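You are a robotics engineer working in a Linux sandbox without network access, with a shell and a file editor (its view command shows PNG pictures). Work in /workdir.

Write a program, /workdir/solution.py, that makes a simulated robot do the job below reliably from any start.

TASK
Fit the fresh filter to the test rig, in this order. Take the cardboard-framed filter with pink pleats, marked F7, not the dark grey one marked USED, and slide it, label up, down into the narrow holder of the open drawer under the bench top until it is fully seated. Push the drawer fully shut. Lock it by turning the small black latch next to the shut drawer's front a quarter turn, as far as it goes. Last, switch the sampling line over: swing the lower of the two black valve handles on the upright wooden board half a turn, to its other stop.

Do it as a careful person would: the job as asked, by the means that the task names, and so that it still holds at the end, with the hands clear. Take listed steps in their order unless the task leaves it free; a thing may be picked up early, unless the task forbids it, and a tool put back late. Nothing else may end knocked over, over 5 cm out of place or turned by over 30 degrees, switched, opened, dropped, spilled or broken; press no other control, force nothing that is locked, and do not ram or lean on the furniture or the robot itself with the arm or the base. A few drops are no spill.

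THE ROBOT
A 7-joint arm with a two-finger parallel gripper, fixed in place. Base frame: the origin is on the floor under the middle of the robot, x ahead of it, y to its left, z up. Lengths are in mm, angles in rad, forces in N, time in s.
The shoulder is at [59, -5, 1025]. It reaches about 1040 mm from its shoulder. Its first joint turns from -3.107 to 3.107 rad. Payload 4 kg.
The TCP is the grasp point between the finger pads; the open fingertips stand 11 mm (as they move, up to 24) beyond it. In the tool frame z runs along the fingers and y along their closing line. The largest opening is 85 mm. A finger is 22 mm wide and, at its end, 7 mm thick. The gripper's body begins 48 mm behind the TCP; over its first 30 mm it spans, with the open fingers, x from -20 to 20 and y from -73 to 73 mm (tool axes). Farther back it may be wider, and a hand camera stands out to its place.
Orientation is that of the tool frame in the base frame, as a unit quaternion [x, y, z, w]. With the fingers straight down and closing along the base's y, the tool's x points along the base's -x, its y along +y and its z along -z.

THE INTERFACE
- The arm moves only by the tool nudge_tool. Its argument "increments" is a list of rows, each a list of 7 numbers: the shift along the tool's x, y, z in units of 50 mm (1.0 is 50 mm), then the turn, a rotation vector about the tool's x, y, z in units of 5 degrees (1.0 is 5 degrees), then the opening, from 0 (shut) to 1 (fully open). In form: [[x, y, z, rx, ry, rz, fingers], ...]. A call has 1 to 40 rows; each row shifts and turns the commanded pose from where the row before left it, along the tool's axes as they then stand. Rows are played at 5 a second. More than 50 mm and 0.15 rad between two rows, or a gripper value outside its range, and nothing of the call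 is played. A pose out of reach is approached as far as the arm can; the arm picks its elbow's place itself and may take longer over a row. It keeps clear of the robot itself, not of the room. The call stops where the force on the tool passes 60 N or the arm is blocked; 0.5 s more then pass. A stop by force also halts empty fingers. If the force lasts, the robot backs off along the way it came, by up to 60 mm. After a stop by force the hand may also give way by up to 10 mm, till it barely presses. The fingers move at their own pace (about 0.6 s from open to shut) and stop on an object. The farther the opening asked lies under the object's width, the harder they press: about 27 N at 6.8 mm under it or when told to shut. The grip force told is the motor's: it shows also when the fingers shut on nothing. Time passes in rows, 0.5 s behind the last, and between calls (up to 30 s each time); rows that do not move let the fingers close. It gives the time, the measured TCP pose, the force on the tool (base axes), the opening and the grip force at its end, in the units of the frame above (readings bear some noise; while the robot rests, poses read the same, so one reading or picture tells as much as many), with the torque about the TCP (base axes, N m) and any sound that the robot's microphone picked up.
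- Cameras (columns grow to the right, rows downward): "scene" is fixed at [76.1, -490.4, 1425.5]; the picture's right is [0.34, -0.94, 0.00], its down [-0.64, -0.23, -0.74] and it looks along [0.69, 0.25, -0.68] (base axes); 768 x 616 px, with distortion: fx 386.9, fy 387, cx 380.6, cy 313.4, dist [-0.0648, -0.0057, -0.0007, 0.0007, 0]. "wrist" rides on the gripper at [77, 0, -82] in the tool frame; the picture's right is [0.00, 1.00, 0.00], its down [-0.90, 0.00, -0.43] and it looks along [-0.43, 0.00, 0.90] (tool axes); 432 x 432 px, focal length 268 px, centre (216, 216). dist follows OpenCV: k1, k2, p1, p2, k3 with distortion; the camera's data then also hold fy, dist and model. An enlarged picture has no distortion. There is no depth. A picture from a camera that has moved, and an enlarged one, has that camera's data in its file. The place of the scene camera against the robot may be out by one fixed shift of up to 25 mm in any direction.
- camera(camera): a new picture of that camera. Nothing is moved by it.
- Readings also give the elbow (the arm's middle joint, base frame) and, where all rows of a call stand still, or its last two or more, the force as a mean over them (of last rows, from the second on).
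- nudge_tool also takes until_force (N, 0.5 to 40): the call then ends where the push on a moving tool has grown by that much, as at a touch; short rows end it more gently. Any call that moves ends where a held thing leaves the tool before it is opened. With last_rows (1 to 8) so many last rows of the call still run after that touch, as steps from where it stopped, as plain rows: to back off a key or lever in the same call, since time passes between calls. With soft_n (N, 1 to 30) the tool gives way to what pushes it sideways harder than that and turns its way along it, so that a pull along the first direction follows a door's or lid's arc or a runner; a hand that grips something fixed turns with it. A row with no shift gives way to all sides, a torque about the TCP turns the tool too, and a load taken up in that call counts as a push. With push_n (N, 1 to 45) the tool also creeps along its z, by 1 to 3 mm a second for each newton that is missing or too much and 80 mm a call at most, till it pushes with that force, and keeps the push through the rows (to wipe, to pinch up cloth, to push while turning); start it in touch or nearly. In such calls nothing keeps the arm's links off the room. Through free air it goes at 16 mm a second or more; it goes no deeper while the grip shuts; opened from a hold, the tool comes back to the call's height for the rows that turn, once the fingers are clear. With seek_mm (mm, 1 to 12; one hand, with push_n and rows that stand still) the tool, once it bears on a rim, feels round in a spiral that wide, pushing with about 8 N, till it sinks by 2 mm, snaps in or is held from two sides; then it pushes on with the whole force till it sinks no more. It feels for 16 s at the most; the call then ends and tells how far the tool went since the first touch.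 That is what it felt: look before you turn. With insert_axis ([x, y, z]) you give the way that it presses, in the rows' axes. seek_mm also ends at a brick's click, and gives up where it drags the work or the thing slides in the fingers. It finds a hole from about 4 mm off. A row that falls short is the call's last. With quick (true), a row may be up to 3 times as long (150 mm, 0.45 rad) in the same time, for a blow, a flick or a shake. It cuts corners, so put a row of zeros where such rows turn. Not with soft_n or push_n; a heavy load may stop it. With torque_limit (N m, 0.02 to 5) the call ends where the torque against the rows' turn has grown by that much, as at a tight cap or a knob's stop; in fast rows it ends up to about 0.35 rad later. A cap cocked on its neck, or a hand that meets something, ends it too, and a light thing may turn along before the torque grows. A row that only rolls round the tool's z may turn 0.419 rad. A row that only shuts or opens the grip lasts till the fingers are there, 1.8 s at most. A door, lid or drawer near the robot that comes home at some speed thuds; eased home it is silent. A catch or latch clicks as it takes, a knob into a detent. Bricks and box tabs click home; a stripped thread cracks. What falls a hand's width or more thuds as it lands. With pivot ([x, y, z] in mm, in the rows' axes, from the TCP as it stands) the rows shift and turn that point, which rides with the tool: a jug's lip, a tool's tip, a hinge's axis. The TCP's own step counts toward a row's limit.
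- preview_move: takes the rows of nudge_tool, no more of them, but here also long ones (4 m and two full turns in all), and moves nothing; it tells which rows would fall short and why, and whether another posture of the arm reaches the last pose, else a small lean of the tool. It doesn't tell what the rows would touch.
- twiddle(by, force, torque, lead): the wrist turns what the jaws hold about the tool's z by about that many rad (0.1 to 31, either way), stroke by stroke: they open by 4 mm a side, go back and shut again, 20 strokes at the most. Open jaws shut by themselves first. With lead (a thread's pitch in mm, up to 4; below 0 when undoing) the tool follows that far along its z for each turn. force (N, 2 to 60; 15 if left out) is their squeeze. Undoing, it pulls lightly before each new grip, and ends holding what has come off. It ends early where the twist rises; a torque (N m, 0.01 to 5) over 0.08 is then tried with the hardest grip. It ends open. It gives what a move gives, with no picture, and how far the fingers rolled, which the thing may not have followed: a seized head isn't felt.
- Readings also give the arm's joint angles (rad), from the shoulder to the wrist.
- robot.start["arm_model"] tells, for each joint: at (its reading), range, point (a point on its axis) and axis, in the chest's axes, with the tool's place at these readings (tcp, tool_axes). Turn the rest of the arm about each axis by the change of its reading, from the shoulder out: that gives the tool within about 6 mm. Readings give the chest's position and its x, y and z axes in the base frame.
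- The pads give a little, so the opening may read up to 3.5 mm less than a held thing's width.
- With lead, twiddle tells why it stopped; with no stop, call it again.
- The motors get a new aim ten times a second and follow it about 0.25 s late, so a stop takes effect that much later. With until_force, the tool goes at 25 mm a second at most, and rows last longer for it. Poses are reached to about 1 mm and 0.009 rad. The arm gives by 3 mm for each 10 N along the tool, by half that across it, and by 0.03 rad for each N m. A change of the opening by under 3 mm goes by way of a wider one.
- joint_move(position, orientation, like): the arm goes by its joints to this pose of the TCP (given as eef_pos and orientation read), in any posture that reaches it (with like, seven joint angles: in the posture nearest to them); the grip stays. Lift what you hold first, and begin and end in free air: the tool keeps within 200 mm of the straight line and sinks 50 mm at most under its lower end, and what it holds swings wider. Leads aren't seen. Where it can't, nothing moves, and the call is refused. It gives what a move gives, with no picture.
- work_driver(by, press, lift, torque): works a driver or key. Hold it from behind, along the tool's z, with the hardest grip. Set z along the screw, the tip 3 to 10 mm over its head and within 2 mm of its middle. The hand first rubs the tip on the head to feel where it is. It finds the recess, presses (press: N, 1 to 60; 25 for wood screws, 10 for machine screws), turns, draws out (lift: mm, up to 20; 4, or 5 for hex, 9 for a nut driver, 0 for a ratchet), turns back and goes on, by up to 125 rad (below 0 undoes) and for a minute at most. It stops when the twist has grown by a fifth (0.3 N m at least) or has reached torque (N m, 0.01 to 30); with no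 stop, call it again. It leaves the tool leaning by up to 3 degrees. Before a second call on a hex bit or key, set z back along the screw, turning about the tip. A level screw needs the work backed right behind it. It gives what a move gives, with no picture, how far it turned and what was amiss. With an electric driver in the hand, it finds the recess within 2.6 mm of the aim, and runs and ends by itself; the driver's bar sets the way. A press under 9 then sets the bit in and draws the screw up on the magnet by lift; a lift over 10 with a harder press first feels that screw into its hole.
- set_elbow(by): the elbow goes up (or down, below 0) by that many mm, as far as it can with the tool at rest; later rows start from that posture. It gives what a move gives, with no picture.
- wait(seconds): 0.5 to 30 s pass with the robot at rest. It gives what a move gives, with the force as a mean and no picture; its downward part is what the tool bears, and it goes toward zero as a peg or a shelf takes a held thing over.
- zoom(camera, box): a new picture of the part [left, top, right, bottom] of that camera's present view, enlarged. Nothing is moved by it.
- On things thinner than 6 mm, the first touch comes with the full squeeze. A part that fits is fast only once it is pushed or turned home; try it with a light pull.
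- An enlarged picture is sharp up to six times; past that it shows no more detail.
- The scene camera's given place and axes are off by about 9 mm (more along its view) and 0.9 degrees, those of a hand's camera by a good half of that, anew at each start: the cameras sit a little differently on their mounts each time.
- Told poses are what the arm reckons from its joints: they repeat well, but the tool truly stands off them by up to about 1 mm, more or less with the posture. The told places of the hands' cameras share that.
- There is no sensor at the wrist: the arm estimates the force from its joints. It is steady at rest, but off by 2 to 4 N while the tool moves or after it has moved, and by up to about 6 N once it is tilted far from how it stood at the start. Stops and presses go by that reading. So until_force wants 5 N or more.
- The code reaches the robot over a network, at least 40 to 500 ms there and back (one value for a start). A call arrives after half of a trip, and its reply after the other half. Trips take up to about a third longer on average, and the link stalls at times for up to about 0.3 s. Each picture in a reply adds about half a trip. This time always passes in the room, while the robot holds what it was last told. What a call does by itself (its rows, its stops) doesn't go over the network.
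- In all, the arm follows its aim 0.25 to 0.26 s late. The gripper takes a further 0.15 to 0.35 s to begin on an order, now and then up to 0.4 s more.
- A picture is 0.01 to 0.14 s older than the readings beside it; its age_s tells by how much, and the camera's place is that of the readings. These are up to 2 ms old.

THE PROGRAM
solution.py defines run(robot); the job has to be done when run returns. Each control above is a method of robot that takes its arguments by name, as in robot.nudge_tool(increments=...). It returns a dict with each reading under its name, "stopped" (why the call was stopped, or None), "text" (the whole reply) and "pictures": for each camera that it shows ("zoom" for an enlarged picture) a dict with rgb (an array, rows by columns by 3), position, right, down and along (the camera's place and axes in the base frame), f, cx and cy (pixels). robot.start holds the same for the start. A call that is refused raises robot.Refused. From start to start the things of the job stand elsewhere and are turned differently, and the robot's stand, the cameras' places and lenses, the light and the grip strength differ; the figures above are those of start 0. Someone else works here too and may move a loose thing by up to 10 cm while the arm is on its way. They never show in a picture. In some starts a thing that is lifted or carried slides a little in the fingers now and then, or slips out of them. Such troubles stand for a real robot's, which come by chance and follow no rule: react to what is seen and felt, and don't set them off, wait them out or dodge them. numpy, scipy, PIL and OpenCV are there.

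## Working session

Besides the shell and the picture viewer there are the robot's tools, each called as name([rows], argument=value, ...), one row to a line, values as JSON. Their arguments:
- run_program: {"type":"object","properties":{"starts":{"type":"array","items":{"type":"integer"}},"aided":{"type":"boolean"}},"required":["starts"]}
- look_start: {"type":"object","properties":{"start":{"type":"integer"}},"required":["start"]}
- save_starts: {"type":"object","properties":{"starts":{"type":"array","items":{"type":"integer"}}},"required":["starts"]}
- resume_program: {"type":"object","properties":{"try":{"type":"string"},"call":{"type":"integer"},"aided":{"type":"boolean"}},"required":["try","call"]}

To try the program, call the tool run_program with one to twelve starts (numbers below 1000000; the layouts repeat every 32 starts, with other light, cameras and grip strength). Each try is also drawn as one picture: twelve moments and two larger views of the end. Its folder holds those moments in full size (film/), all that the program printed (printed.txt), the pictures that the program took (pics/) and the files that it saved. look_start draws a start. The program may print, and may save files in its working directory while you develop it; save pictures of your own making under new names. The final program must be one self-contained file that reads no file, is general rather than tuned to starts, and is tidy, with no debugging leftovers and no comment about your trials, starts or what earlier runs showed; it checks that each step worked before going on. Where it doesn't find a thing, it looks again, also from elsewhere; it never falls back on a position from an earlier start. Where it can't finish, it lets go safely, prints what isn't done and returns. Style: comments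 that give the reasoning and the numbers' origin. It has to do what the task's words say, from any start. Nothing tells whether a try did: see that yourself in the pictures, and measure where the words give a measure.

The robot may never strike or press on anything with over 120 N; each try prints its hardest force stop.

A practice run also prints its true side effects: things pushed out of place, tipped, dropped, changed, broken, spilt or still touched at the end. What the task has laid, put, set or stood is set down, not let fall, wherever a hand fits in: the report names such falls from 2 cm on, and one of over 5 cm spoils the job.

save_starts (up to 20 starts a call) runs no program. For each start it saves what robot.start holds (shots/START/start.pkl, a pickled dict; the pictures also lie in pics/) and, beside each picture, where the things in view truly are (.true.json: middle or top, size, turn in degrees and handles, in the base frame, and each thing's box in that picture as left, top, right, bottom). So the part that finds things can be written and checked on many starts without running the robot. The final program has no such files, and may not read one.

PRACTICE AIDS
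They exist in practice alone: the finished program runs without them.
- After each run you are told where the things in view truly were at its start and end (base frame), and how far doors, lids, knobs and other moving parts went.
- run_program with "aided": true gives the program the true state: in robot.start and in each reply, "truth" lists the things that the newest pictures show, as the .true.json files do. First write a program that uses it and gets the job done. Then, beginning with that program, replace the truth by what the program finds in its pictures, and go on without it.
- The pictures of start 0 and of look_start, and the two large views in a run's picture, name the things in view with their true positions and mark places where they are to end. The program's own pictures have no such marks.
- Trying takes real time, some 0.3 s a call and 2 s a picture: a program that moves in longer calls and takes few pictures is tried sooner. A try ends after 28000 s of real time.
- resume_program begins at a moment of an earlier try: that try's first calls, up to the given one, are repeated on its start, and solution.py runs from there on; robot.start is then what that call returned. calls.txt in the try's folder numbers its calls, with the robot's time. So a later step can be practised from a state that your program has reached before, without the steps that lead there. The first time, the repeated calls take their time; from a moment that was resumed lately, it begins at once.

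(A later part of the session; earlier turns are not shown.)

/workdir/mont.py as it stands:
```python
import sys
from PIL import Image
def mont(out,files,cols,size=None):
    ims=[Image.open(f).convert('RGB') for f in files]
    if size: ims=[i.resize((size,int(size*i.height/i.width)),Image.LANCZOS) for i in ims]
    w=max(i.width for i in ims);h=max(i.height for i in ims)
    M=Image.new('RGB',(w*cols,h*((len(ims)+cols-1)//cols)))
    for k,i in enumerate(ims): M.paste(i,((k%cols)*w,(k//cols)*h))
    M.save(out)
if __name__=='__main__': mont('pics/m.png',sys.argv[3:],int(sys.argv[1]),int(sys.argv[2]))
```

View /workdir/pics/seats.png

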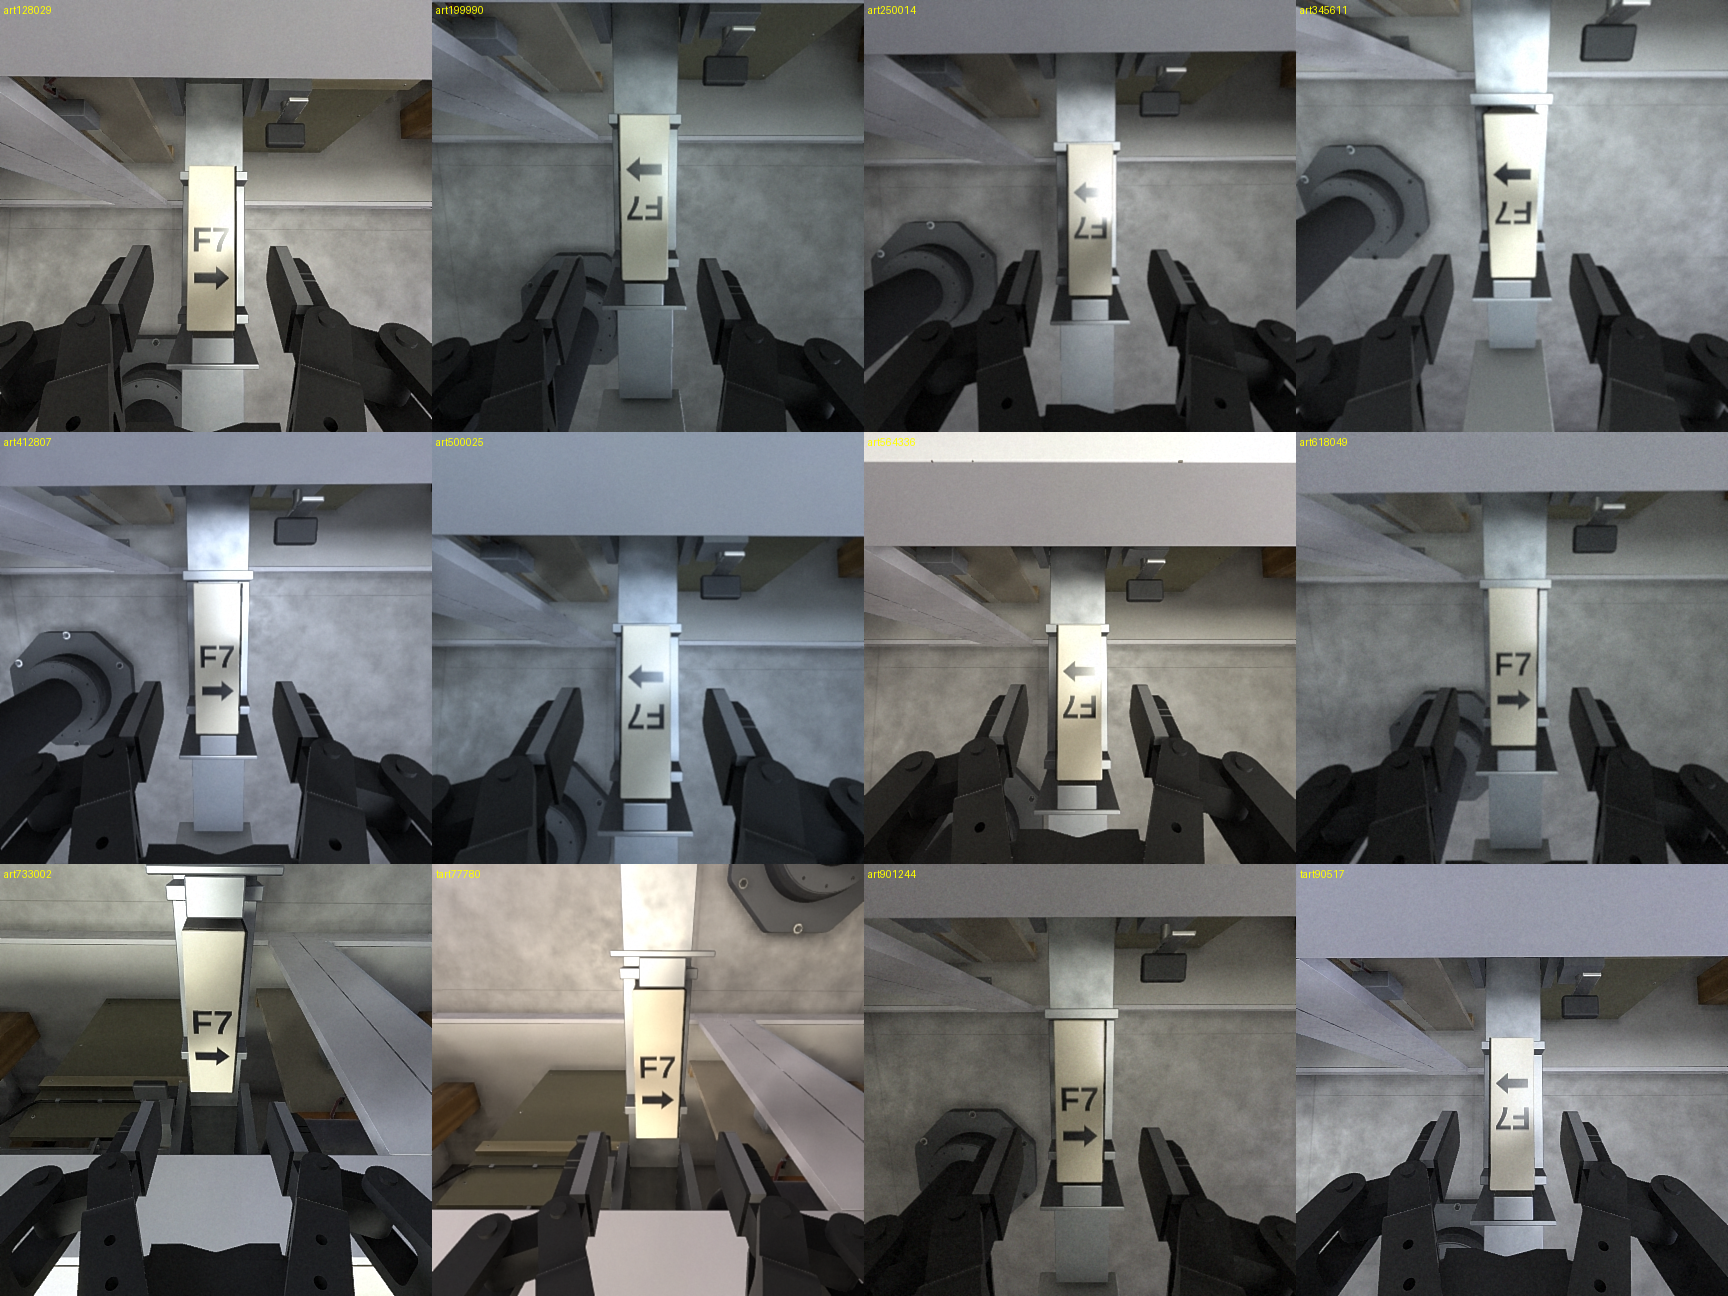

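```bash
cd /workdir; for s in 250014 412807; do echo "== $s"; ls runs/022_start$s; cat runs/022_start$s/printed.txt; cut -c1-200 runs/022_start$s/calls.txt; done
```

```text
== 250014
calls.txt
film
film.png
pics
printed.txt
solution.py
The filter is seated, the drawer shut and locked, and the valve switched.
1 8.8 s joint_move
2 12.1 s joint_move
3 14.6 s joint_move
4 15.0 s camera
5 21.0 s joint_move
6 21.4 s camera
7 26.3 s joint_move
8 26.9 s camera
9 31.2 s nudge_tool
10 38.1 s joint_move
11 38.5 s camera
12 44.2 s nudge_tool
13 44.6 s camera
14 50.2 s nudge_tool
15 52.4 s nudge_tool
16 52.8 s camera
17 54.7 s nudge_tool
18 55.1 s camera
19 58.4 s nudge_tool
20 60.3 s nudge_tool
21 65.9 s nudge_tool
22 68.1 s nudge_tool
23 71.3 s joint_move
24 71.7 s camera
25 76.6 s nudge_tool
26 83.7 s joint_move
27 84.1 s camera
28 89.3 s nudge_tool
29 89.7 s camera
30 95.2 s nudge_tool
31 97.6 s nudge_tool
32 98.1 s camera
33 99.9 s nudge_tool
34 100.3 s camera
35 106.1 s nudge_tool
36 106.6 s camera
37 110.2 s nudge_tool
38 110.7 s camera
39 113.6 s nudge_tool
40 114.0 s camera
41 119.7 s nudge_tool
42 121.4 s nudge_tool
43 126.7 s nudge_tool
44 127.1 s camera
45 129.9 s nudge_tool
46 132.9 s joint_move
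47 135.8 s joint_move
48 137.5 s nudge_tool
49 154.5 s nudge_tool
50 160.2 s nudge_tool
51 161.8 s nudge_tool
52 162.4 s camera
53 164.6 s nudge_tool
54 168.8 s joint_move
55 170.3 s nudge_tool
56 172.9 s nudge_tool
57 174.7 s nudge_tool
58 180.0 s nudge_tool
59 182.5 s nudge_tool
60 184.2 s nudge_tool
61 186.0 s nudge_tool
62 187.2 s nudge_tool
63 187.7 s camera
64 190.3 s nudge_tool
65 194.0 s joint_move
66 194.5 s camera
67 199.1 s nudge_tool
68 202.9 s joint_move
69 206.2 s joint_move
70 209.0 s joint_move
71 210.8 s nudge_tool
72 212.9 s nudge_tool
73 214.7 s nudge_tool
74 222.3 s nudge_tool
75 227.2 s nudge_tool
76 228.8 s nudge_tool
77 230.4 s nudge_tool
78 232.0 s nudge_tool
79 232.4 s camera
80 234.9 s joint_move
== 412807
calls.txt
film
film.png
pics
printed.txt
solution.py
The filter is seated, the drawer shut and locked, and the valve switched.
1 7.3 s joint_move
2 7.5 s camera
3 12.7 s joint_move
4 15.6 s joint_move
5 16.0 s camera
6 20.6 s joint_move
7 22.9 s joint_move
8 23.2 s camera
9 27.9 s joint_move
10 28.1 s camera
11 32.0 s nudge_tool
12 37.6 s joint_move
13 40.1 s joint_move
14 42.5 s joint_move
15 42.8 s camera
16 47.6 s nudge_tool
17 47.9 s camera
18 52.9 s nudge_tool
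19 55.0 s nudge_tool
20 55.3 s camera
21 56.8 s nudge_tool
22 57.1 s camera
23 60.2 s nudge_tool
24 61.7 s nudge_tool
25 67.3 s nudge_tool
26 69.2 s nudge_tool
27 75.0 s joint_move
28 75.3 s camera
29 79.9 s nudge_tool
30 88.9 s joint_move
31 89.2 s camera
32 94.2 s nudge_tool
33 94.5 s camera
34 99.7 s nudge_tool
35 101.5 s nudge_tool
36 101.8 s camera
37 103.3 s nudge_tool
38 103.6 s camera
39 109.6 s nudge_tool
40 109.8 s camera
41 113.2 s nudge_tool
42 113.5 s camera
43 116.1 s nudge_tool
44 116.4 s camera
45 121.6 s nudge_tool
46 123.1 s nudge_tool
47 128.5 s nudge_tool
48 128.8 s camera
49 131.2 s nudge_tool
50 134.1 s joint_move
51 137.3 s joint_move
52 138.7 s nudge_tool
53 155.5 s nudge_tool
54 160.8 s nudge_tool
55 162.2 s nudge_tool
56 162.6 s camera
57 164.4 s nudge_tool
58 168.4 s joint_move
59 169.6 s nudge_tool
60 172.0 s nudge_tool
61 173.6 s nudge_tool
62 178.7 s nudge_tool
63 180.9 s nudge_tool
64 182.4 s nudge_tool
65 184.0 s nudge_tool
66 185.2 s nudge_tool
67 185.5 s camera
68 187.9 s nudge_tool
69 191.2 s joint_move
70 191.4 s camera
71 195.4 s nudge_tool
72 198.6 s joint_move
73 201.8 s joint_move
74 204.9 s joint_move
75 206.5 s nudge_tool
76 208.5 s nudge_tool
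77 210.0 s nudge_tool
78 217.4 s nudge_tool
79 221.9 s nudge_tool
80 223.4 s nudge_tool
81 224.8 s nudge_tool
82 226.1 s nudge_tool
83 226.4 s camera
84 229.3 s joint_move
```

```bash
cd /workdir; ls runs/022_start250014/pics/*_wrist.png runs/022_start412807/pics/*_wrist.png; python3 mont.py 5 360 $(ls runs/022_start250014/pics/*_wrist.png | sed -n 5,19p); cp pics/m.png pics/m_250014.png; python3 mont.py 5 360 $(ls runs/022_start412807/pics/*_wrist.png | sed -n 6,20p); cp pics/m.png pics/m_412807.png; grep -n "def " solution.py
```

```text
runs/022_start250014/pics/000_wrist.png
runs/022_start250014/pics/006_wrist.png
runs/022_start250014/pics/009_wrist.png
runs/022_start250014/pics/012_wrist.png
runs/022_start250014/pics/016_wrist.png
runs/022_start250014/pics/019_wrist.png
runs/022_start250014/pics/023_wrist.png
runs/022_start250014/pics/025_wrist.png
runs/022_start250014/pics/034_wrist.png
runs/022_start250014/pics/039_wrist.png
runs/022_start250014/pics/042_wrist.png
runs/022_start250014/pics/046_wrist.png
runs/022_start250014/pics/048_wrist.png
runs/022_start250014/pics/052_wrist.png
runs/022_start250014/pics/054_wrist.png
runs/022_start250014/pics/057_wrist.png
runs/022_start250014/pics/063_wrist.png
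runs/022_start250014/pics/073_wrist.png
runs/022_start250014/pics/087_wrist.png
runs/022_start250014/pics/091_wrist.png
runs/022_start250014/pics/106_wrist.png
runs/022_start412807/pics/000_wrist.png
runs/022_start412807/pics/003_wrist.png
runs/022_start412807/pics/007_wrist.png
runs/022_start412807/pics/011_wrist.png
runs/022_start412807/pics/014_wrist.png
runs/022_start412807/pics/020_wrist.png
runs/022_start412807/pics/023_wrist.png
runs/022_start412807/pics/028_wrist.png
runs/022_start412807/pics/030_wrist.png
runs/022_start412807/pics/039_wrist.png
runs/022_start412807/pics/043_wrist.png
runs/022_start412807/pics/046_wrist.png
runs/022_start412807/pics/050_wrist.png
runs/022_start412807/pics/052_wrist.png
runs/022_start412807/pics/055_wrist.png
runs/022_start412807/pics/057_wrist.png
runs/022_start412807/pics/060_wrist.png
runs/022_start412807/pics/065_wrist.png
runs/022_start412807/pics/076_wrist.png
runs/022_start412807/pics/090_wrist.png
runs/022_start412807/pics/093_wrist.png
runs/022_start412807/pics/109_wrist.png
30:def unit(v):
34:def pose(p=(0, 0, 0), turn=(0, 0, 0)):
43:def aim(p, z, x):
50:def inv(T):
54:def apply(T, points):
58:def rotvec(T):
62:def shifted(T, by):
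66:def turned(T, about, turn):
70:def apart(A, B):
75:def between(A, B, step, angle):
82:def filled(course, step, angle):
89:def box(x0, x1, y0, y1, z0, z1):
94:def outline(y, *corners):
101:def moved(T, boxes):
105:def distance_to(boxes, points):
114:def beads(a, b, radius, spacing=None):
120:def moved_spheres(T, spheres):
124:def hand_spheres(opening):
148:def fingertip(opening):
211:    def __init__(self, start):
220:    def forward(self, q):
235:    def solve(self, goal, q, rounds):
249:    def links(self, q):
262:    def __init__(self, picture, on_hand, blockers):
284:    def pixels(self, points):
288:    def sees(self, px):
297:def sample(image, px):
303:def box_edges(boxes, spacing):
315:def unhidden(points, eye, boxes):
329:def project_edges(view, camera, points, directions):
338:def shown_edges(view, camera, boxes, hiders=(), gap=3):
348:def edges_on(view, camera, body, hiders):
377:def find_edges(view, px, normal, reach):
397:def edge_maps(view, slack, sided=False):
412:def matches(view, maps, cameras, points, directions):
428:def on_floor(xs, ys, yaws, z=0.0):
437:def peaks(score, poses, cells, count):
448:def fit(sights, spread, reaches, start=None):
478:    def __init__(self, robot):
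486:    def note(self, reply):
494:    def tool(self):
498:    def force(self):
501:    def clearance(self, q, boxes, hand=None):
513:    def postures(self, course, boxes, seeds=None):
540:    def within_reach(self, course):
546:    def choose(self, options, boxes, tries=8):
558:    def route(self, goal, boxes):
564:        def free(a, b):
593:    def hops(self, a, b):
601:    def travel(self, way, goal):
611:    def go(self, options, boxes, passed=()):
627:    def move(self, *course, step=30.0, angle=0.12, rest=0, **options):
642:    def glide(self, *course, **options):
653:    def fingers(self, opening):
658:    def look(self, camera="wrist", reply=None, holding=False):
671:def hand_gap(poses, spheres, boxes):
682:def looking(eye, target, up):
695:def small(x):
700:def level(x):
705:def front_edges(boxes, spacing):
712:def best_fit(view, spread, found):
726:def rig_from_afar(view, spread):
733:    def best(stands, model, cells, count):
747:def rig_from_near(view, rough):
761:def label(width, *strokes):
780:def ink_in(rgb, seen):
787:def label_likeness(dark, seen, yaw):
799:def letter_likeness(dark, col, row, yaw, text):
810:    def __init__(self, arm, pairs):
817:        def misfit(x):
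825:    def camera(self, view, x=None):
830:    def learn(self, views):
836:    def track(self, view, edges, at, free, spread):
843:    def refine(self, view, parts, at, free, spread, hiders=()):
848:    def labels(self, view, x0, x1, y0, y1, z):
869:    def in_hand(self, view, edges, tool, last):
893:    def slide_of(self, view):
903:    def turn_of(self, view, handle):
919:def crowding(gap):
924:def viewpoints(arm, target, distances, heights, boxes, room, askew=0.0):
938:def grips():
950:def insertion(grip, seat):
955:def swing(A, B, long_way):
962:def pickups(arm, at, others, cost, grip):
977:def carries(arm, lifted, grip, goal, others):
994:def filter_ways(arm, at, others):
1009:def push_ways(arm, slid):
1031:def twist_ways(arm, handle, start, end, boxes):
1058:    def __init__(self, robot):
1068:    def things(self):
1071:    def views(self, ways, count):
1086:    def holder_ways(self):
1090:    def bench_ways(self, x):
1093:    def find_rig(self):
1121:    def note_filters(self, view):
1128:    def find_filter(self):
1143:    def approach_filter(self):
1164:    def take_filter(self):
1189:    def measure_hold(self):
1199:    def carry(self, *places, **options):
1207:    def lower(self, by):
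1211:    def seat_filter(self):
1237:    def put_back(self):
1250:    def let_go(self, *way):
1256:    def filter_is_seated(self):
1266:    def fit_filter(self):
1284:    def slide_seen(self):
1294:    def shut_drawer(self):
1314:    def turn_seen(self, handle, view):
1323:    def twist(self, handle, start, end):
1350:    def lock_drawer(self):
1353:    def switch_valve(self):
1362:    def give_up(self):
1371:def proud(at):
1376:def run(robot):
```

View /workdir/pics/m_250014.png

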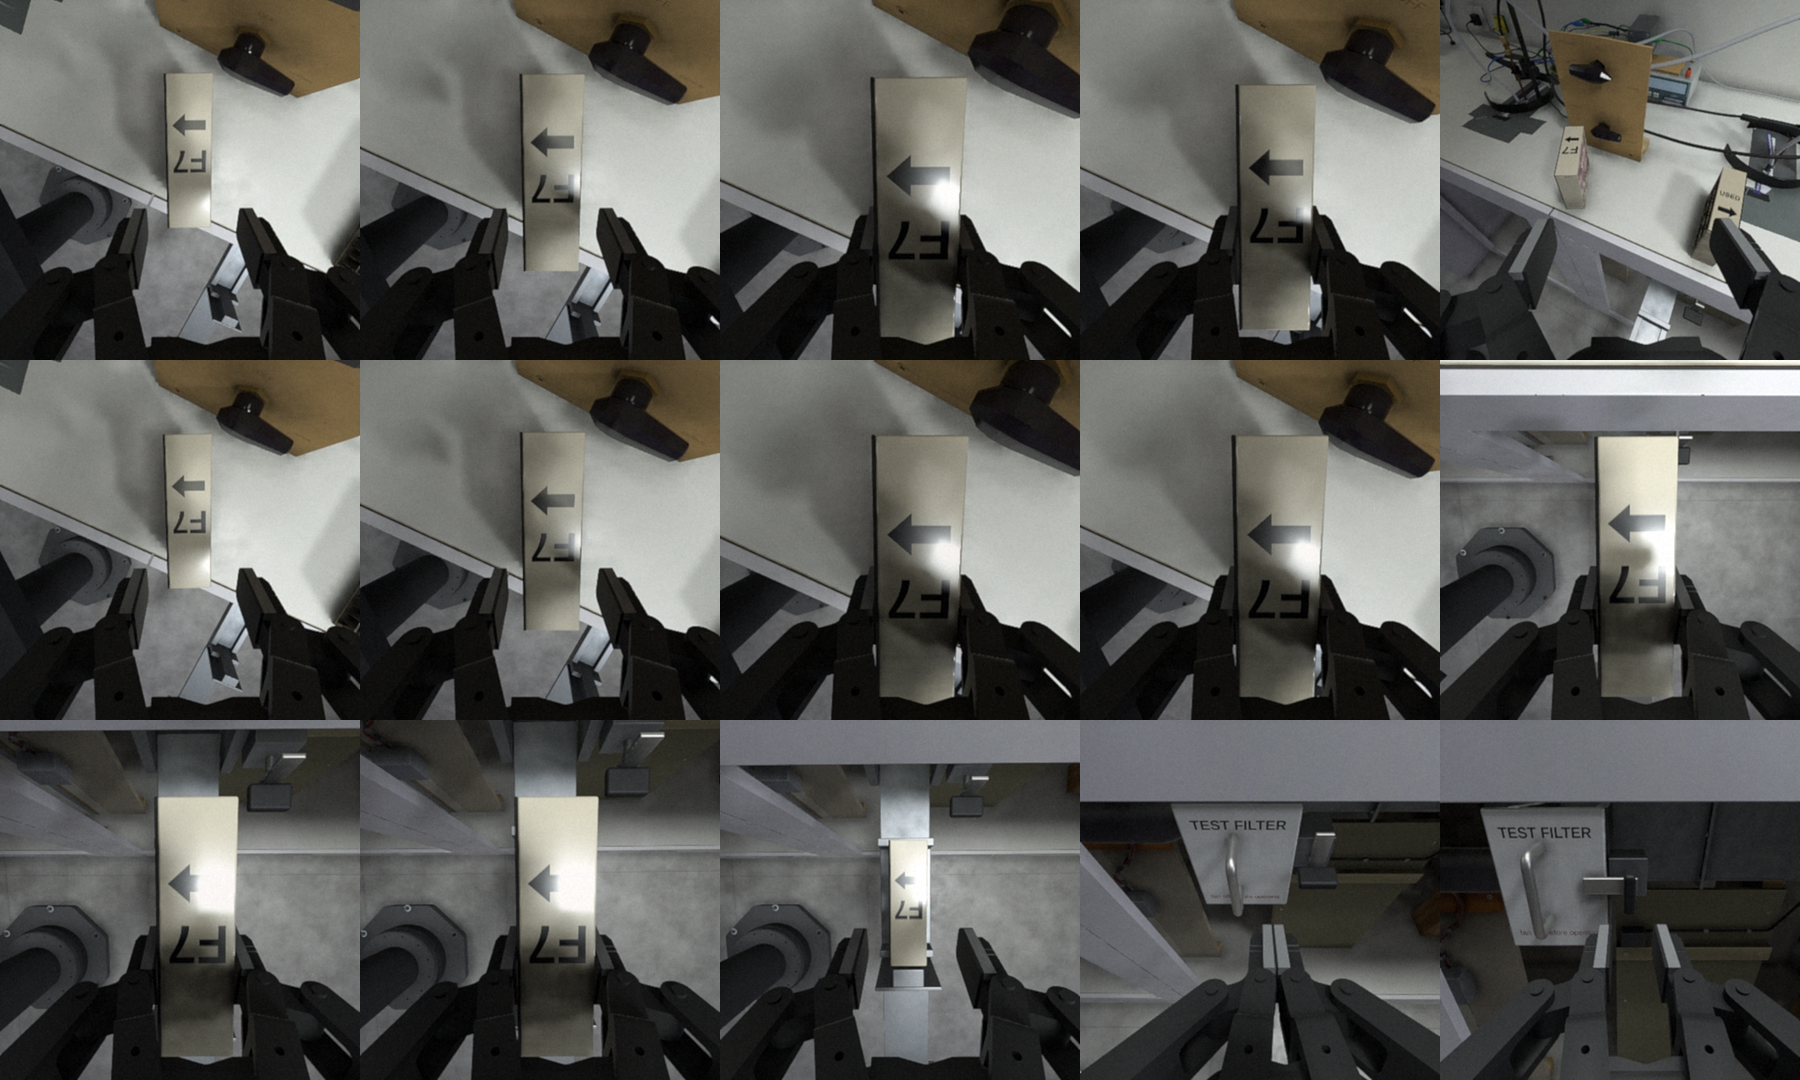

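View /workdir/pics/m_412807.png

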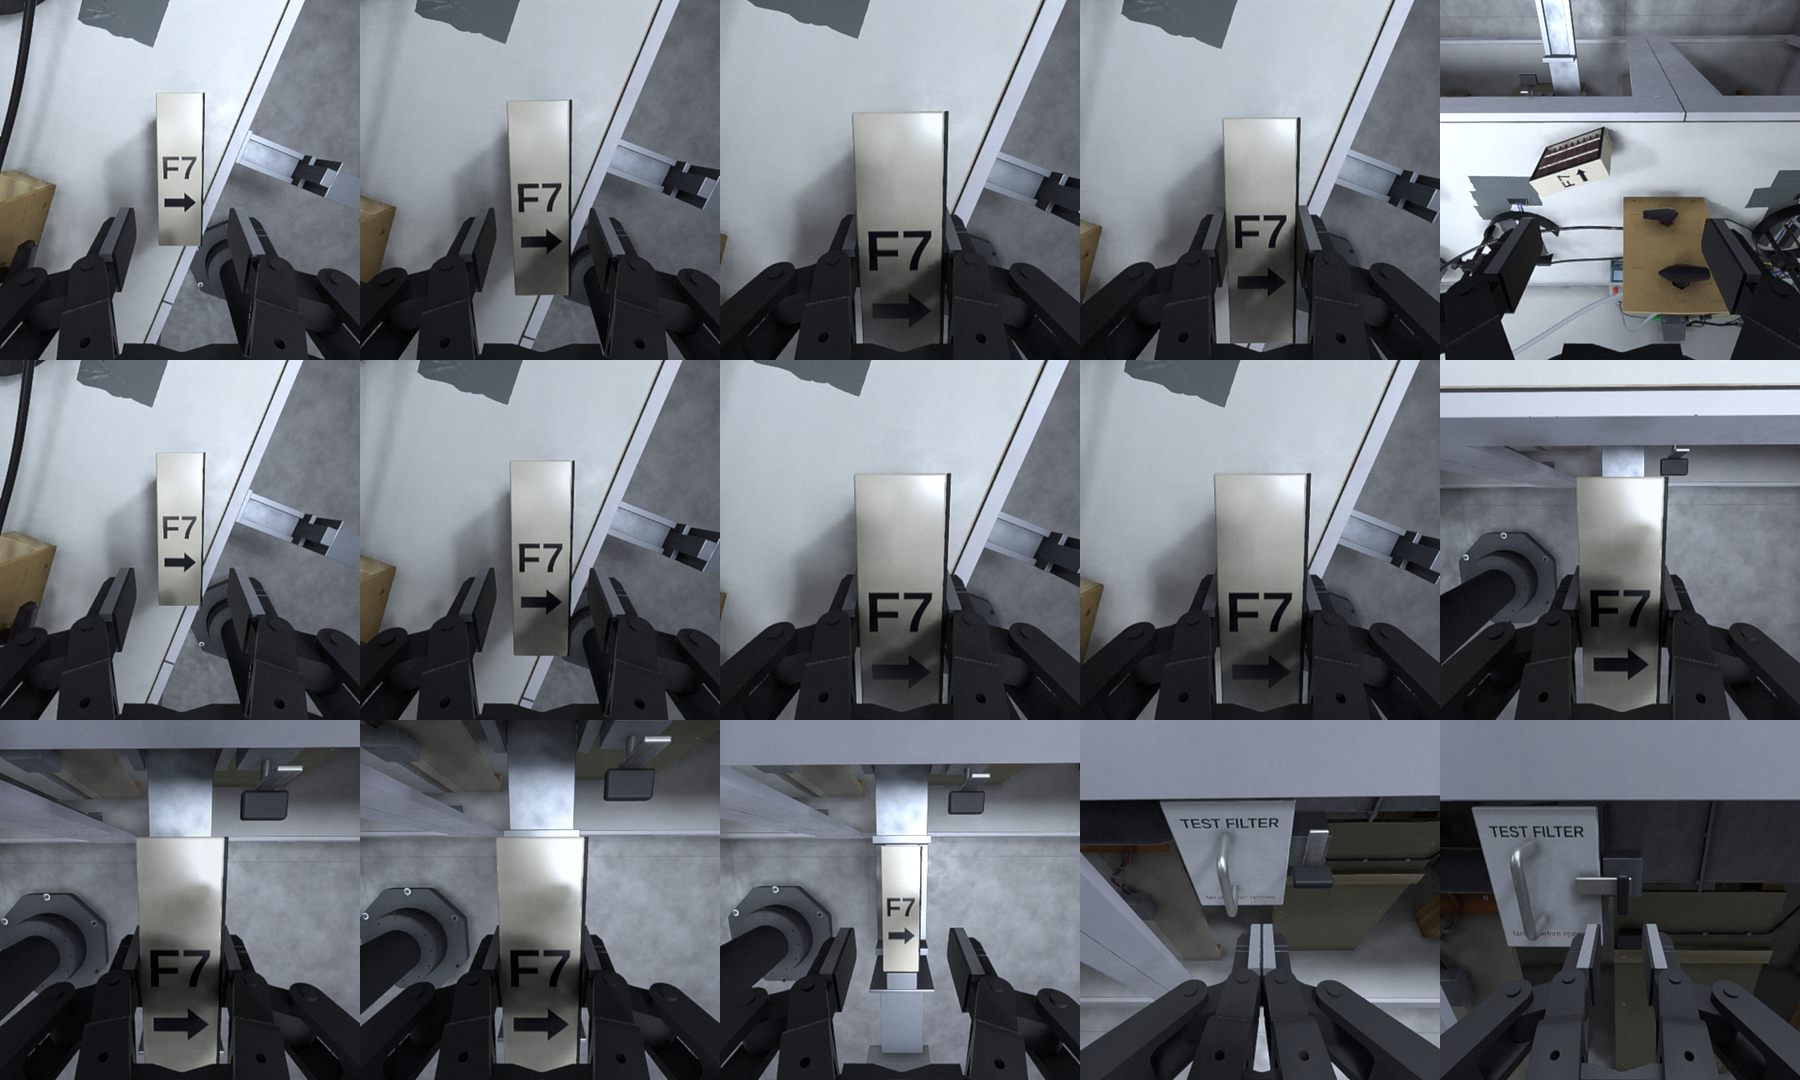

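```bash
cd /workdir; sed -n 1140,1290p solution.py; cat runs/022_start250014/pics/023_wrist.json; echo; cat runs/022_start250014/pics/025_wrist.json; echo; cat runs/022_start412807/pics/028_wrist.json; echo; cat runs/022_start412807/pics/030_wrist.json; ls runs/022_start250014/pics | head -60
```

```text
        self.others = [other for other in self.others if other is not ANY_FILTER]
        return at

    def approach_filter(self):
        """Bring the hand before the fresh filter. Gives its pose, the tool's course to the seat, and the grip."""
        arm, at, blind = self.arm, None, []
        for _ in range(8):
            if at is None:
                at = self.find_filter()
            arm.fingers(STRADDLE)
            ways = [way for way in filter_ways(arm, at, self.others) if all(apart(way[1][0], T) > 20 for T in blind)]
            way = arm.go(ways, self.things, moved(at, [FILTER]))
            if way is None:
                raise Trouble("the arm has no way to take the filter to the holder")
            # Things may have been moved meanwhile: go on only if they stand as was planned for.
            planned, others = at, self.others
            at = self.note_filters(arm.look())
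            if at is None:
                blind.append(arm.tool)
            elif apart(at, planned) < 6 and all(apart(a.pose, b.pose) < 10 for a, b in zip(others, self.others)):
                _, course, grip = way
                return at, [at @ inv(planned) @ T for T in course[:4]] + course[4:], grip
        raise Trouble("the filter wouldn't stay where it was seen")

    def take_filter(self):
        arm = self.arm
        at, (ready, astride, *course), grip = self.approach_filter()
        self.course, self.way_out = [T @ inv(grip) for T in course], (astride, ready)
        # A last look from just over it. So near, the label may be out of view; then touch has to tell.
        stopped = arm.move(astride @ pose(-45 * Z), step=5, until_force=10)
        seen = self.note_filters(arm.look())
        if stopped or (seen is not None and apart(seen, at) > 8):
            self.let_go(ready)
            raise Mishap("the filter was moved")
        if not arm.move(astride, course[0], step=5, until_force=10):
            arm.fingers(0)
        if not 30 < arm.opening < 42:
            self.let_go(*self.way_out)
            raise Mishap("the fingers missed the filter")
        # The pads square the filter up. How it looks now, still on the bench, shows any later slide.
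        T = inv(arm.tool) @ self.course[0]
        self.held = aim(*(T[:3, k] * (1, 0, 1) for k in (3, 2, 0)))
        view = arm.look(holding=True)
        self.edges = edges_on(view, inv(arm.tool @ self.held) @ self.eyes.camera(view), FILTER,
                              moved(inv(self.held), [PALM]))
        self.carry(self.course[1], step=10)
        if apart(self.held, inv(grip)) > 10:
            raise Mishap("the filter slid in the fingers")

    def measure_hold(self):
        """See how the filter sits in the fingers now. Tells whether it showed there."""
        arm = self.arm
        if arm.opening < 20:
            self.held = None
            return False
        held = self.eyes.in_hand(arm.look(holding=True), self.edges, arm.tool, self.held)
        self.held = self.held if held is None else held
        return held is not None

    def carry(self, *places, **options):
        """Take the held filter through these poses of its own, and see how it sits then."""
        stopped = self.arm.move(*(T @ inv(self.held) for T in places), **options)
        if not self.measure_hold():
            raise Mishap("the filter slipped in the fingers, or out of them")
        if stopped:
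            raise Mishap("the filter was stopped on its way: " + stopped)

    def lower(self, by):
        """Lower the filter till it bears on something. 8 N is just over the force reading's error."""
        self.arm.move(shifted(self.arm.tool, -by * Z), step=4, until_force=8)

    def seat_filter(self):
        arm = self.arm
        _, _, *way, high, beside, over, seat = self.course
        self.carry(*way, high)
        down = filled(insertion(inv(self.held), seat), 15, 1)
        if hand_gap(down, hand_spheres(STRADDLE), ROOM + DRAWER + self.others).min() < 0:
            raise Mishap("the filter slid so far that the hand has no room at the holder")
        self.carry(beside, step=20)
        # The holder leaves 3 mm all round. If the filter stops early, its height tells on what: a side rail (13 mm)
        # or an end wall (41 mm). Try again a little off that rim; first towards the post, which only guides it.
        aside, offsets = np.zeros(3), [itertools.cycle((-2.5, 2.5, -5, 5, 0)) for _ in "xy"]
        for _ in range(8):
            goal = shifted(over, aside)
            for _ in range(3):
                self.carry(goal, step=10)
                if apart(arm.tool @ self.held, goal) < 2:
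                    break
            self.lower((goal - seat)[2, 3] + 8)
            height = proud(arm.tool @ self.held)
            if height < 4:
                return
            axis = int(height > 27)
            aside[axis] = next(offsets[axis])
            self.carry(shifted(arm.tool @ self.held, (goal - arm.tool @ self.held)[2, 3] * Z), step=10)
        raise Mishap("the filter won't go down into the holder")

    def put_back(self):
        """Retrace the held filter's way in short legs, seeing after each how it sits, and stand it on the bench."""
        arm = self.arm
        way = filled(self.course[1:], 20, 0.12)
        back = way[:np.argmin([apart(T, arm.tool @ self.held) for T in way])][::-1]
        for k in range(0, len(back), 8):
            arm.glide(*(T @ inv(self.held) for T in back[k:k + 8]))
            self.measure_hold()
            if self.held is None:
                return
        self.lower((arm.tool @ self.held - self.course[0])[2, 3] + 8)
        self.let_go(*self.way_out)

    def let_go(self, *way):
        """Open the fingers and feel the way out through these poses."""
        self.arm.fingers(STRADDLE)
        self.held = None
        self.arm.move(*way, step=5, until_force=10)

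    def filter_is_seated(self):
        """Look at the holder: from here, else from two more places."""
        for view in itertools.chain([self.arm.look()], self.views(self.holder_ways(), 2)):
            at = self.eyes.labels(view, -76, -56, -130, -105, SEAT[2, 3] + 50).get("F7")
            if at is not None:
                at, _ = self.eyes.refine(view, FILTER_PARTS, at, small, (3, 3, 6, 0.02, 0.05, 0.02), HOLDER)
                if proud(at) < 6:
                    return True
        return False

    def fit_filter(self):
        self.find_rig()
        why = "the filter doesn't show seated in the holder"
        for _ in range(5):
            try:
                self.take_filter()
                self.seat_filter()
            except Mishap as mishap:
                why = str(mishap)
                if self.held is not None:
                    self.put_back()
            if np.linalg.norm((self.arm.tool - SEAT)[:2, 3]) < 100:
                self.let_go(shifted(self.arm.tool, 110 * Z))
                if self.filter_is_seated():
                    self.drawer = DRAWER + moved(SEAT, [FILTER])
                    return
        raise Trouble(why)

    def slide_seen(self):
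        """How far in the drawer shows: from here and, unless that is shut, from two more places."""
        ways = viewpoints(self.arm, FRONT.pose[:3, 3] + TRAVEL * Y, (280, 360), (20, 35), self.things, 30)
        slid = 0
        for view in itertools.chain([self.arm.look()], self.views(ways, 2)):
            slid = max(slid, self.eyes.slide_of(view))
            if slid > LOOKS_SHUT:
{"position": [602.5, 173.5, 1082.8], "right": [0.9472, -0.3208, -0.003], "down": [-0.3149, -0.9315, 0.1821], "along": [-0.0612, -0.1715, -0.9832], "f": 268.3, "cx": 216.0, "cy": 216.0, "age_s": 0.04}
{"position": [602.0, 174.2, 1102.5], "right": [0.9498, -0.3128, -0.003], "down": [-0.3071, -0.934, 0.1826], "along": [-0.0599, -0.1725, -0.9832], "f": 268.3, "cx": 216.0, "cy": 216.0, "age_s": 0.022}
{"position": [507.9, -544.4, 1083.8], "right": [-0.9378, -0.3473, 0.0001], "down": [-0.3418, 0.9229, 0.1769], "along": [-0.0616, 0.1659, -0.9842], "f": 268.3, "cx": 216.0, "cy": 216.0, "age_s": 0.053}
{"position": [507.3, -544.2, 1103.8], "right": [-0.9378, -0.3473, 0.0015], "down": [-0.3415, 0.923, 0.177], "along": [-0.0629, 0.1654, -0.9842], "f": 268.3, "cx": 216.0, "cy": 216.0, "age_s": 0.044}000_scene.json
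000_scene.png
000_wrist.json
000_wrist.png
006_wrist.json
006_wrist.png
009_wrist.json
009_wrist.png
012_wrist.json
012_wrist.png
016_wrist.json
016_wrist.png
019_wrist.json
019_wrist.png
023_wrist.json
023_wrist.png
025_wrist.json
025_wrist.png
034_wrist.json
034_wrist.png
039_wrist.json
039_wrist.png
042_wrist.json
042_wrist.png
046_wrist.json
046_wrist.png
048_wrist.json
048_wrist.png
052_wrist.json
052_wrist.png
054_wrist.json
054_wrist.png
057_wrist.json
057_wrist.png
063_wrist.json
063_wrist.png
073_wrist.json
073_wrist.png
087_wrist.json
087_wrist.png
091_wrist.json
091_wrist.png
106_wrist.json
106_wrist.png
```

```bash
cd /workdir; python3 mont.py 2 800 runs/022_start250014/pics/023_wrist.png runs/022_start250014/pics/025_wrist.png runs/022_start412807/pics/028_wrist.png runs/022_start412807/pics/030_wrist.png; sed -n 140,208p solution.py; sed -n 865,892p solution.py; sed -n 936,950p solution.py
```

```text
    for (a, b, x), sx, sy in itertools.product(links, (-1, 1), (-1, 1)):
        out += beads((sx * x, sy * a[0], a[1]), (sx * x, sy * b[0], b[1]), 7, 11)
    return np.array(out)


PALM = box(-20, 20, -73, 73, -78, -48)  # where the gripper's body begins, in the tool frame


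def fingertip(opening):
    """How far the fingertips stand beyond the TCP: 11 mm open, 23 to 24 shut."""
    return np.sqrt(57.1 ** 2 - (opening / 2 - 6.7) ** 2) - 33.5


# ---------------------------------------------------------------- the rig
# The rig is one rigid piece of furniture. Its frame: origin on the floor under the latch's
# pivot, x to the right along the bench, y into the bench, z up. The sizes of its parts were
# measured from pictures; where it stands before the robot is found anew each time.

BENCH_TOP = 900.0
BENCH = [box(-1005, 787, -3.4, 557, 820.5, 898.9),                                      # top and apron
         box(-397, -223.5, -3.6, 13.5, 0, 821), box(693.5, 787, -3.6, 13.5, 0, 821),    # legs
         box(-223.5, 693, -2.6, 9.7, 0, 98.3)]                                          # sill
BOARD = box(-381.7, -203.1, 191.4, 191.6, 899.8, 1134.1)
# The drawer, pulled right out.
TRAVEL = 390.0
# From where on it counts as shut. Touch is good to 4 mm; by sight, the front's distance shows mainly in its size,
# at 3 mm a pixel. The latch is the finest test: its tongue only passes a front that is within 3 mm of home.
FEELS_SHUT, LOOKS_SHUT = TRAVEL - 8, TRAVEL - 15
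FRONT_Y = -387.6
FRONT = box(-120.4, -21.8, FRONT_Y, -378, 682, 815.8)
PULL = box(-81, -71, -429, -387, 709, 789)
HOLDER = [box(-98.6, -33.4, -378, 49, 687.7, 694),                                      # tray
          box(-98.8, -88.2, -180.5, -54.2, 694, 707.4), box(-44, -33.4, -180.5, -54.2, 694, 707.4),  # rails
          box(-99, -33.2, -54.3, -45.9, 694, 735.9), box(-98.7, -33.5, -188.9, -180.8, 694, 736),    # ends
          box(-80.4, -51.8, -196.8, -180.7, 694, 793), box(-98.8, -33.5, -201.9, -198.9, 694, 793.3)]  # post, plate
LANDMARKS = BENCH + [BOARD, FRONT] + HOLDER
# A filter's frame: origin in its middle, x along it, y against the label's arrow, z to the label.
FILTER = box(-60, 60, -18, 18, -50, 50)
FILTER_PARTS = [box(-60, 60, -18, -16.7, -50, 50),                                      # black gasket
                box(-60, 60, -16.7, 18, -50, -44), box(-60, 60, -16.7, 18, -44, 44), box(-60, 60, -16.7, 18, 44, 50)]
SEAT = pose((-66.1, -117.5, 744.5), Z * np.pi / 2)
# Both handles turn about the rig's y through their centre, from 0 (as their parts are given) to `stop`.
# The fingers pinch them `width` apart, pointing `dip` rad down, and come in by the offsets of `way_in`.
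Handle = namedtuple("Handle", "name centre parts stop width dip way_in")
LATCH = Handle("latch", np.array([0, -14, 750.0]),
               [box(-17.6, 17.6, -24, -4, 745.3, 754.7), box(-8, 8, -2, -0.5, 742, 792.5)],  # knob, tongue
               -np.pi / 2, 10, 0, [(0, -75, 0), (0, -35, 0)])
# The valve is only 72 mm over the bench, so the hand dips a little and comes in from above.
VALVE = Handle("valve", np.array([-288, 166, 972.0]),
               outline(166, (-311, 972), (-291, 985), (-242, 980), (-242, 964), (-291, 959)),
               np.pi, 26, 0.08, [(0, -36, 70), (0, -30, 0)])
# What the arm keeps clear of: the bench, the counter to its left, the apparatus at the back,
# the wall, the board and its upper valve.
ROOM = [box(-1100, 790, -3, 600, 815, 900), box(-1100, -223, -3, 600, 0, 815), box(-223, 790, 15, 600, 0, 815),
        box(-2500, -985, -235, 600, 0, 1100), box(-2500, 790, 215, 600, 900, 1210),
        box(-2500, 2500, 550, 700, 0, 2500),
        box(-382, -203, 191, 250, 900, 1137), box(-333, -256, 158, 191, 1077, 1101)]
CONTROLS = [box(-20, 20, -24, 15, 742, 795), box(-312, -240, 158, 191, 959, 985)]  # the latch, the lower valve
ANY_FILTER = box(-560, 480, -5, 210, 900, 1000)  # wherever one may stand on the bench
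DRAWER = HOLDER + [FRONT, PULL]
# The robot's own stand, mast and head, in the base frame.
STAND = [box(-100, 160, -140, 230, 0, 745), box(-90, -25, 110, 215, 740, 1500), box(-90, 35, 70, 215, 1500, 1600)]

# ---------------------------------------------------------------- the arm's model

LINK = 52  # the radius of the arm's tubes, with their joints


class Model:
            if wins.max() > 0.7 and letter_likeness(dark, col, row, yaws[turn], text) > 0.5 and share > 0.35:
                found[text] = at
        return found

    def in_hand(self, view, edges, tool, last):
        """The pose in the tool's frame of a held thing with these edges, or None if they don't show.
        Between flat pads it can only slide along the tool's x and z and pitch about its y."""
        camera = self.camera(view)
        # The holder's post may stand right before the lens; its place is good to 1.5 mm.
        hiders = [Box(b.pose, b.half + 2) for b in HOLDER] + moved(tool, [PALM])
        shown = unhidden(apply(tool @ last, edges[0]), camera[:3, 3], hiders)
        if shown.mean() < 0.5:
            return last
        edges = [a[shown] for a in edges]
        on_end = tool @ pose(turn=X * np.pi / 2)  # stands a level grid in that plane
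        steps = np.linspace(-30, 30, 41)          # mm, and degrees
        places = on_end @ on_floor(steps, steps, np.radians(steps)) @ inv(on_end) @ tool @ last
        few = (a[::shown.sum() // 120 + 1] for a in edges)
        score = matches(view, edge_maps(view, 5, sided=True), inv(places) @ camera, *few)
        fits = []
        # The fingers also give sideways by about a millimetre, which is four pixels so near.
        for T, y in itertools.product([tool @ last] + [T for T, _ in peaks(score, places, (1, 1, 1), 3)], (-1, 0, 1)):
            at, share = self.track(view, edges, T @ pose(y * Y), small, (5, 0.5, 5, 0.002, 0.08, 0.002))
            # A slide has to show clearly: it must explain a tenth more of the edges than staying put.
            fits.append((share - 0.1 * (apart(at, tool @ last) > 3), at))
        share, at = max(fits, key=lambda pair: pair[0])
        return inv(tool) @ at if share > 0.4 else None



def grips():
    """Tool poses in the filter's frame, with costs. Only its 36 mm side fits the fingers, so the
    freedom is where along the top they take it, and how far they slant in the filter's plane."""
    for slant, along, facing in itertools.product(range(-75, 76, 15), range(-45, 46, 15), (1, -1)):
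        back = np.array([np.sin(np.radians(slant)), 0, np.cos(np.radians(slant))])
        grip = aim((along, 0, 34), -back, facing * X)  # the 37 mm pads lie wholly on the frame
        # The camera should look well down on the label, to see the filter slide.
        blind = max(0, 110 - (grip @ EYE)[2, 3]) / 20
        if slant * along >= 0:
            yield abs(slant) / 15 + (along / 22) ** 2 + blind, grip


def insertion(grip, seat):
```

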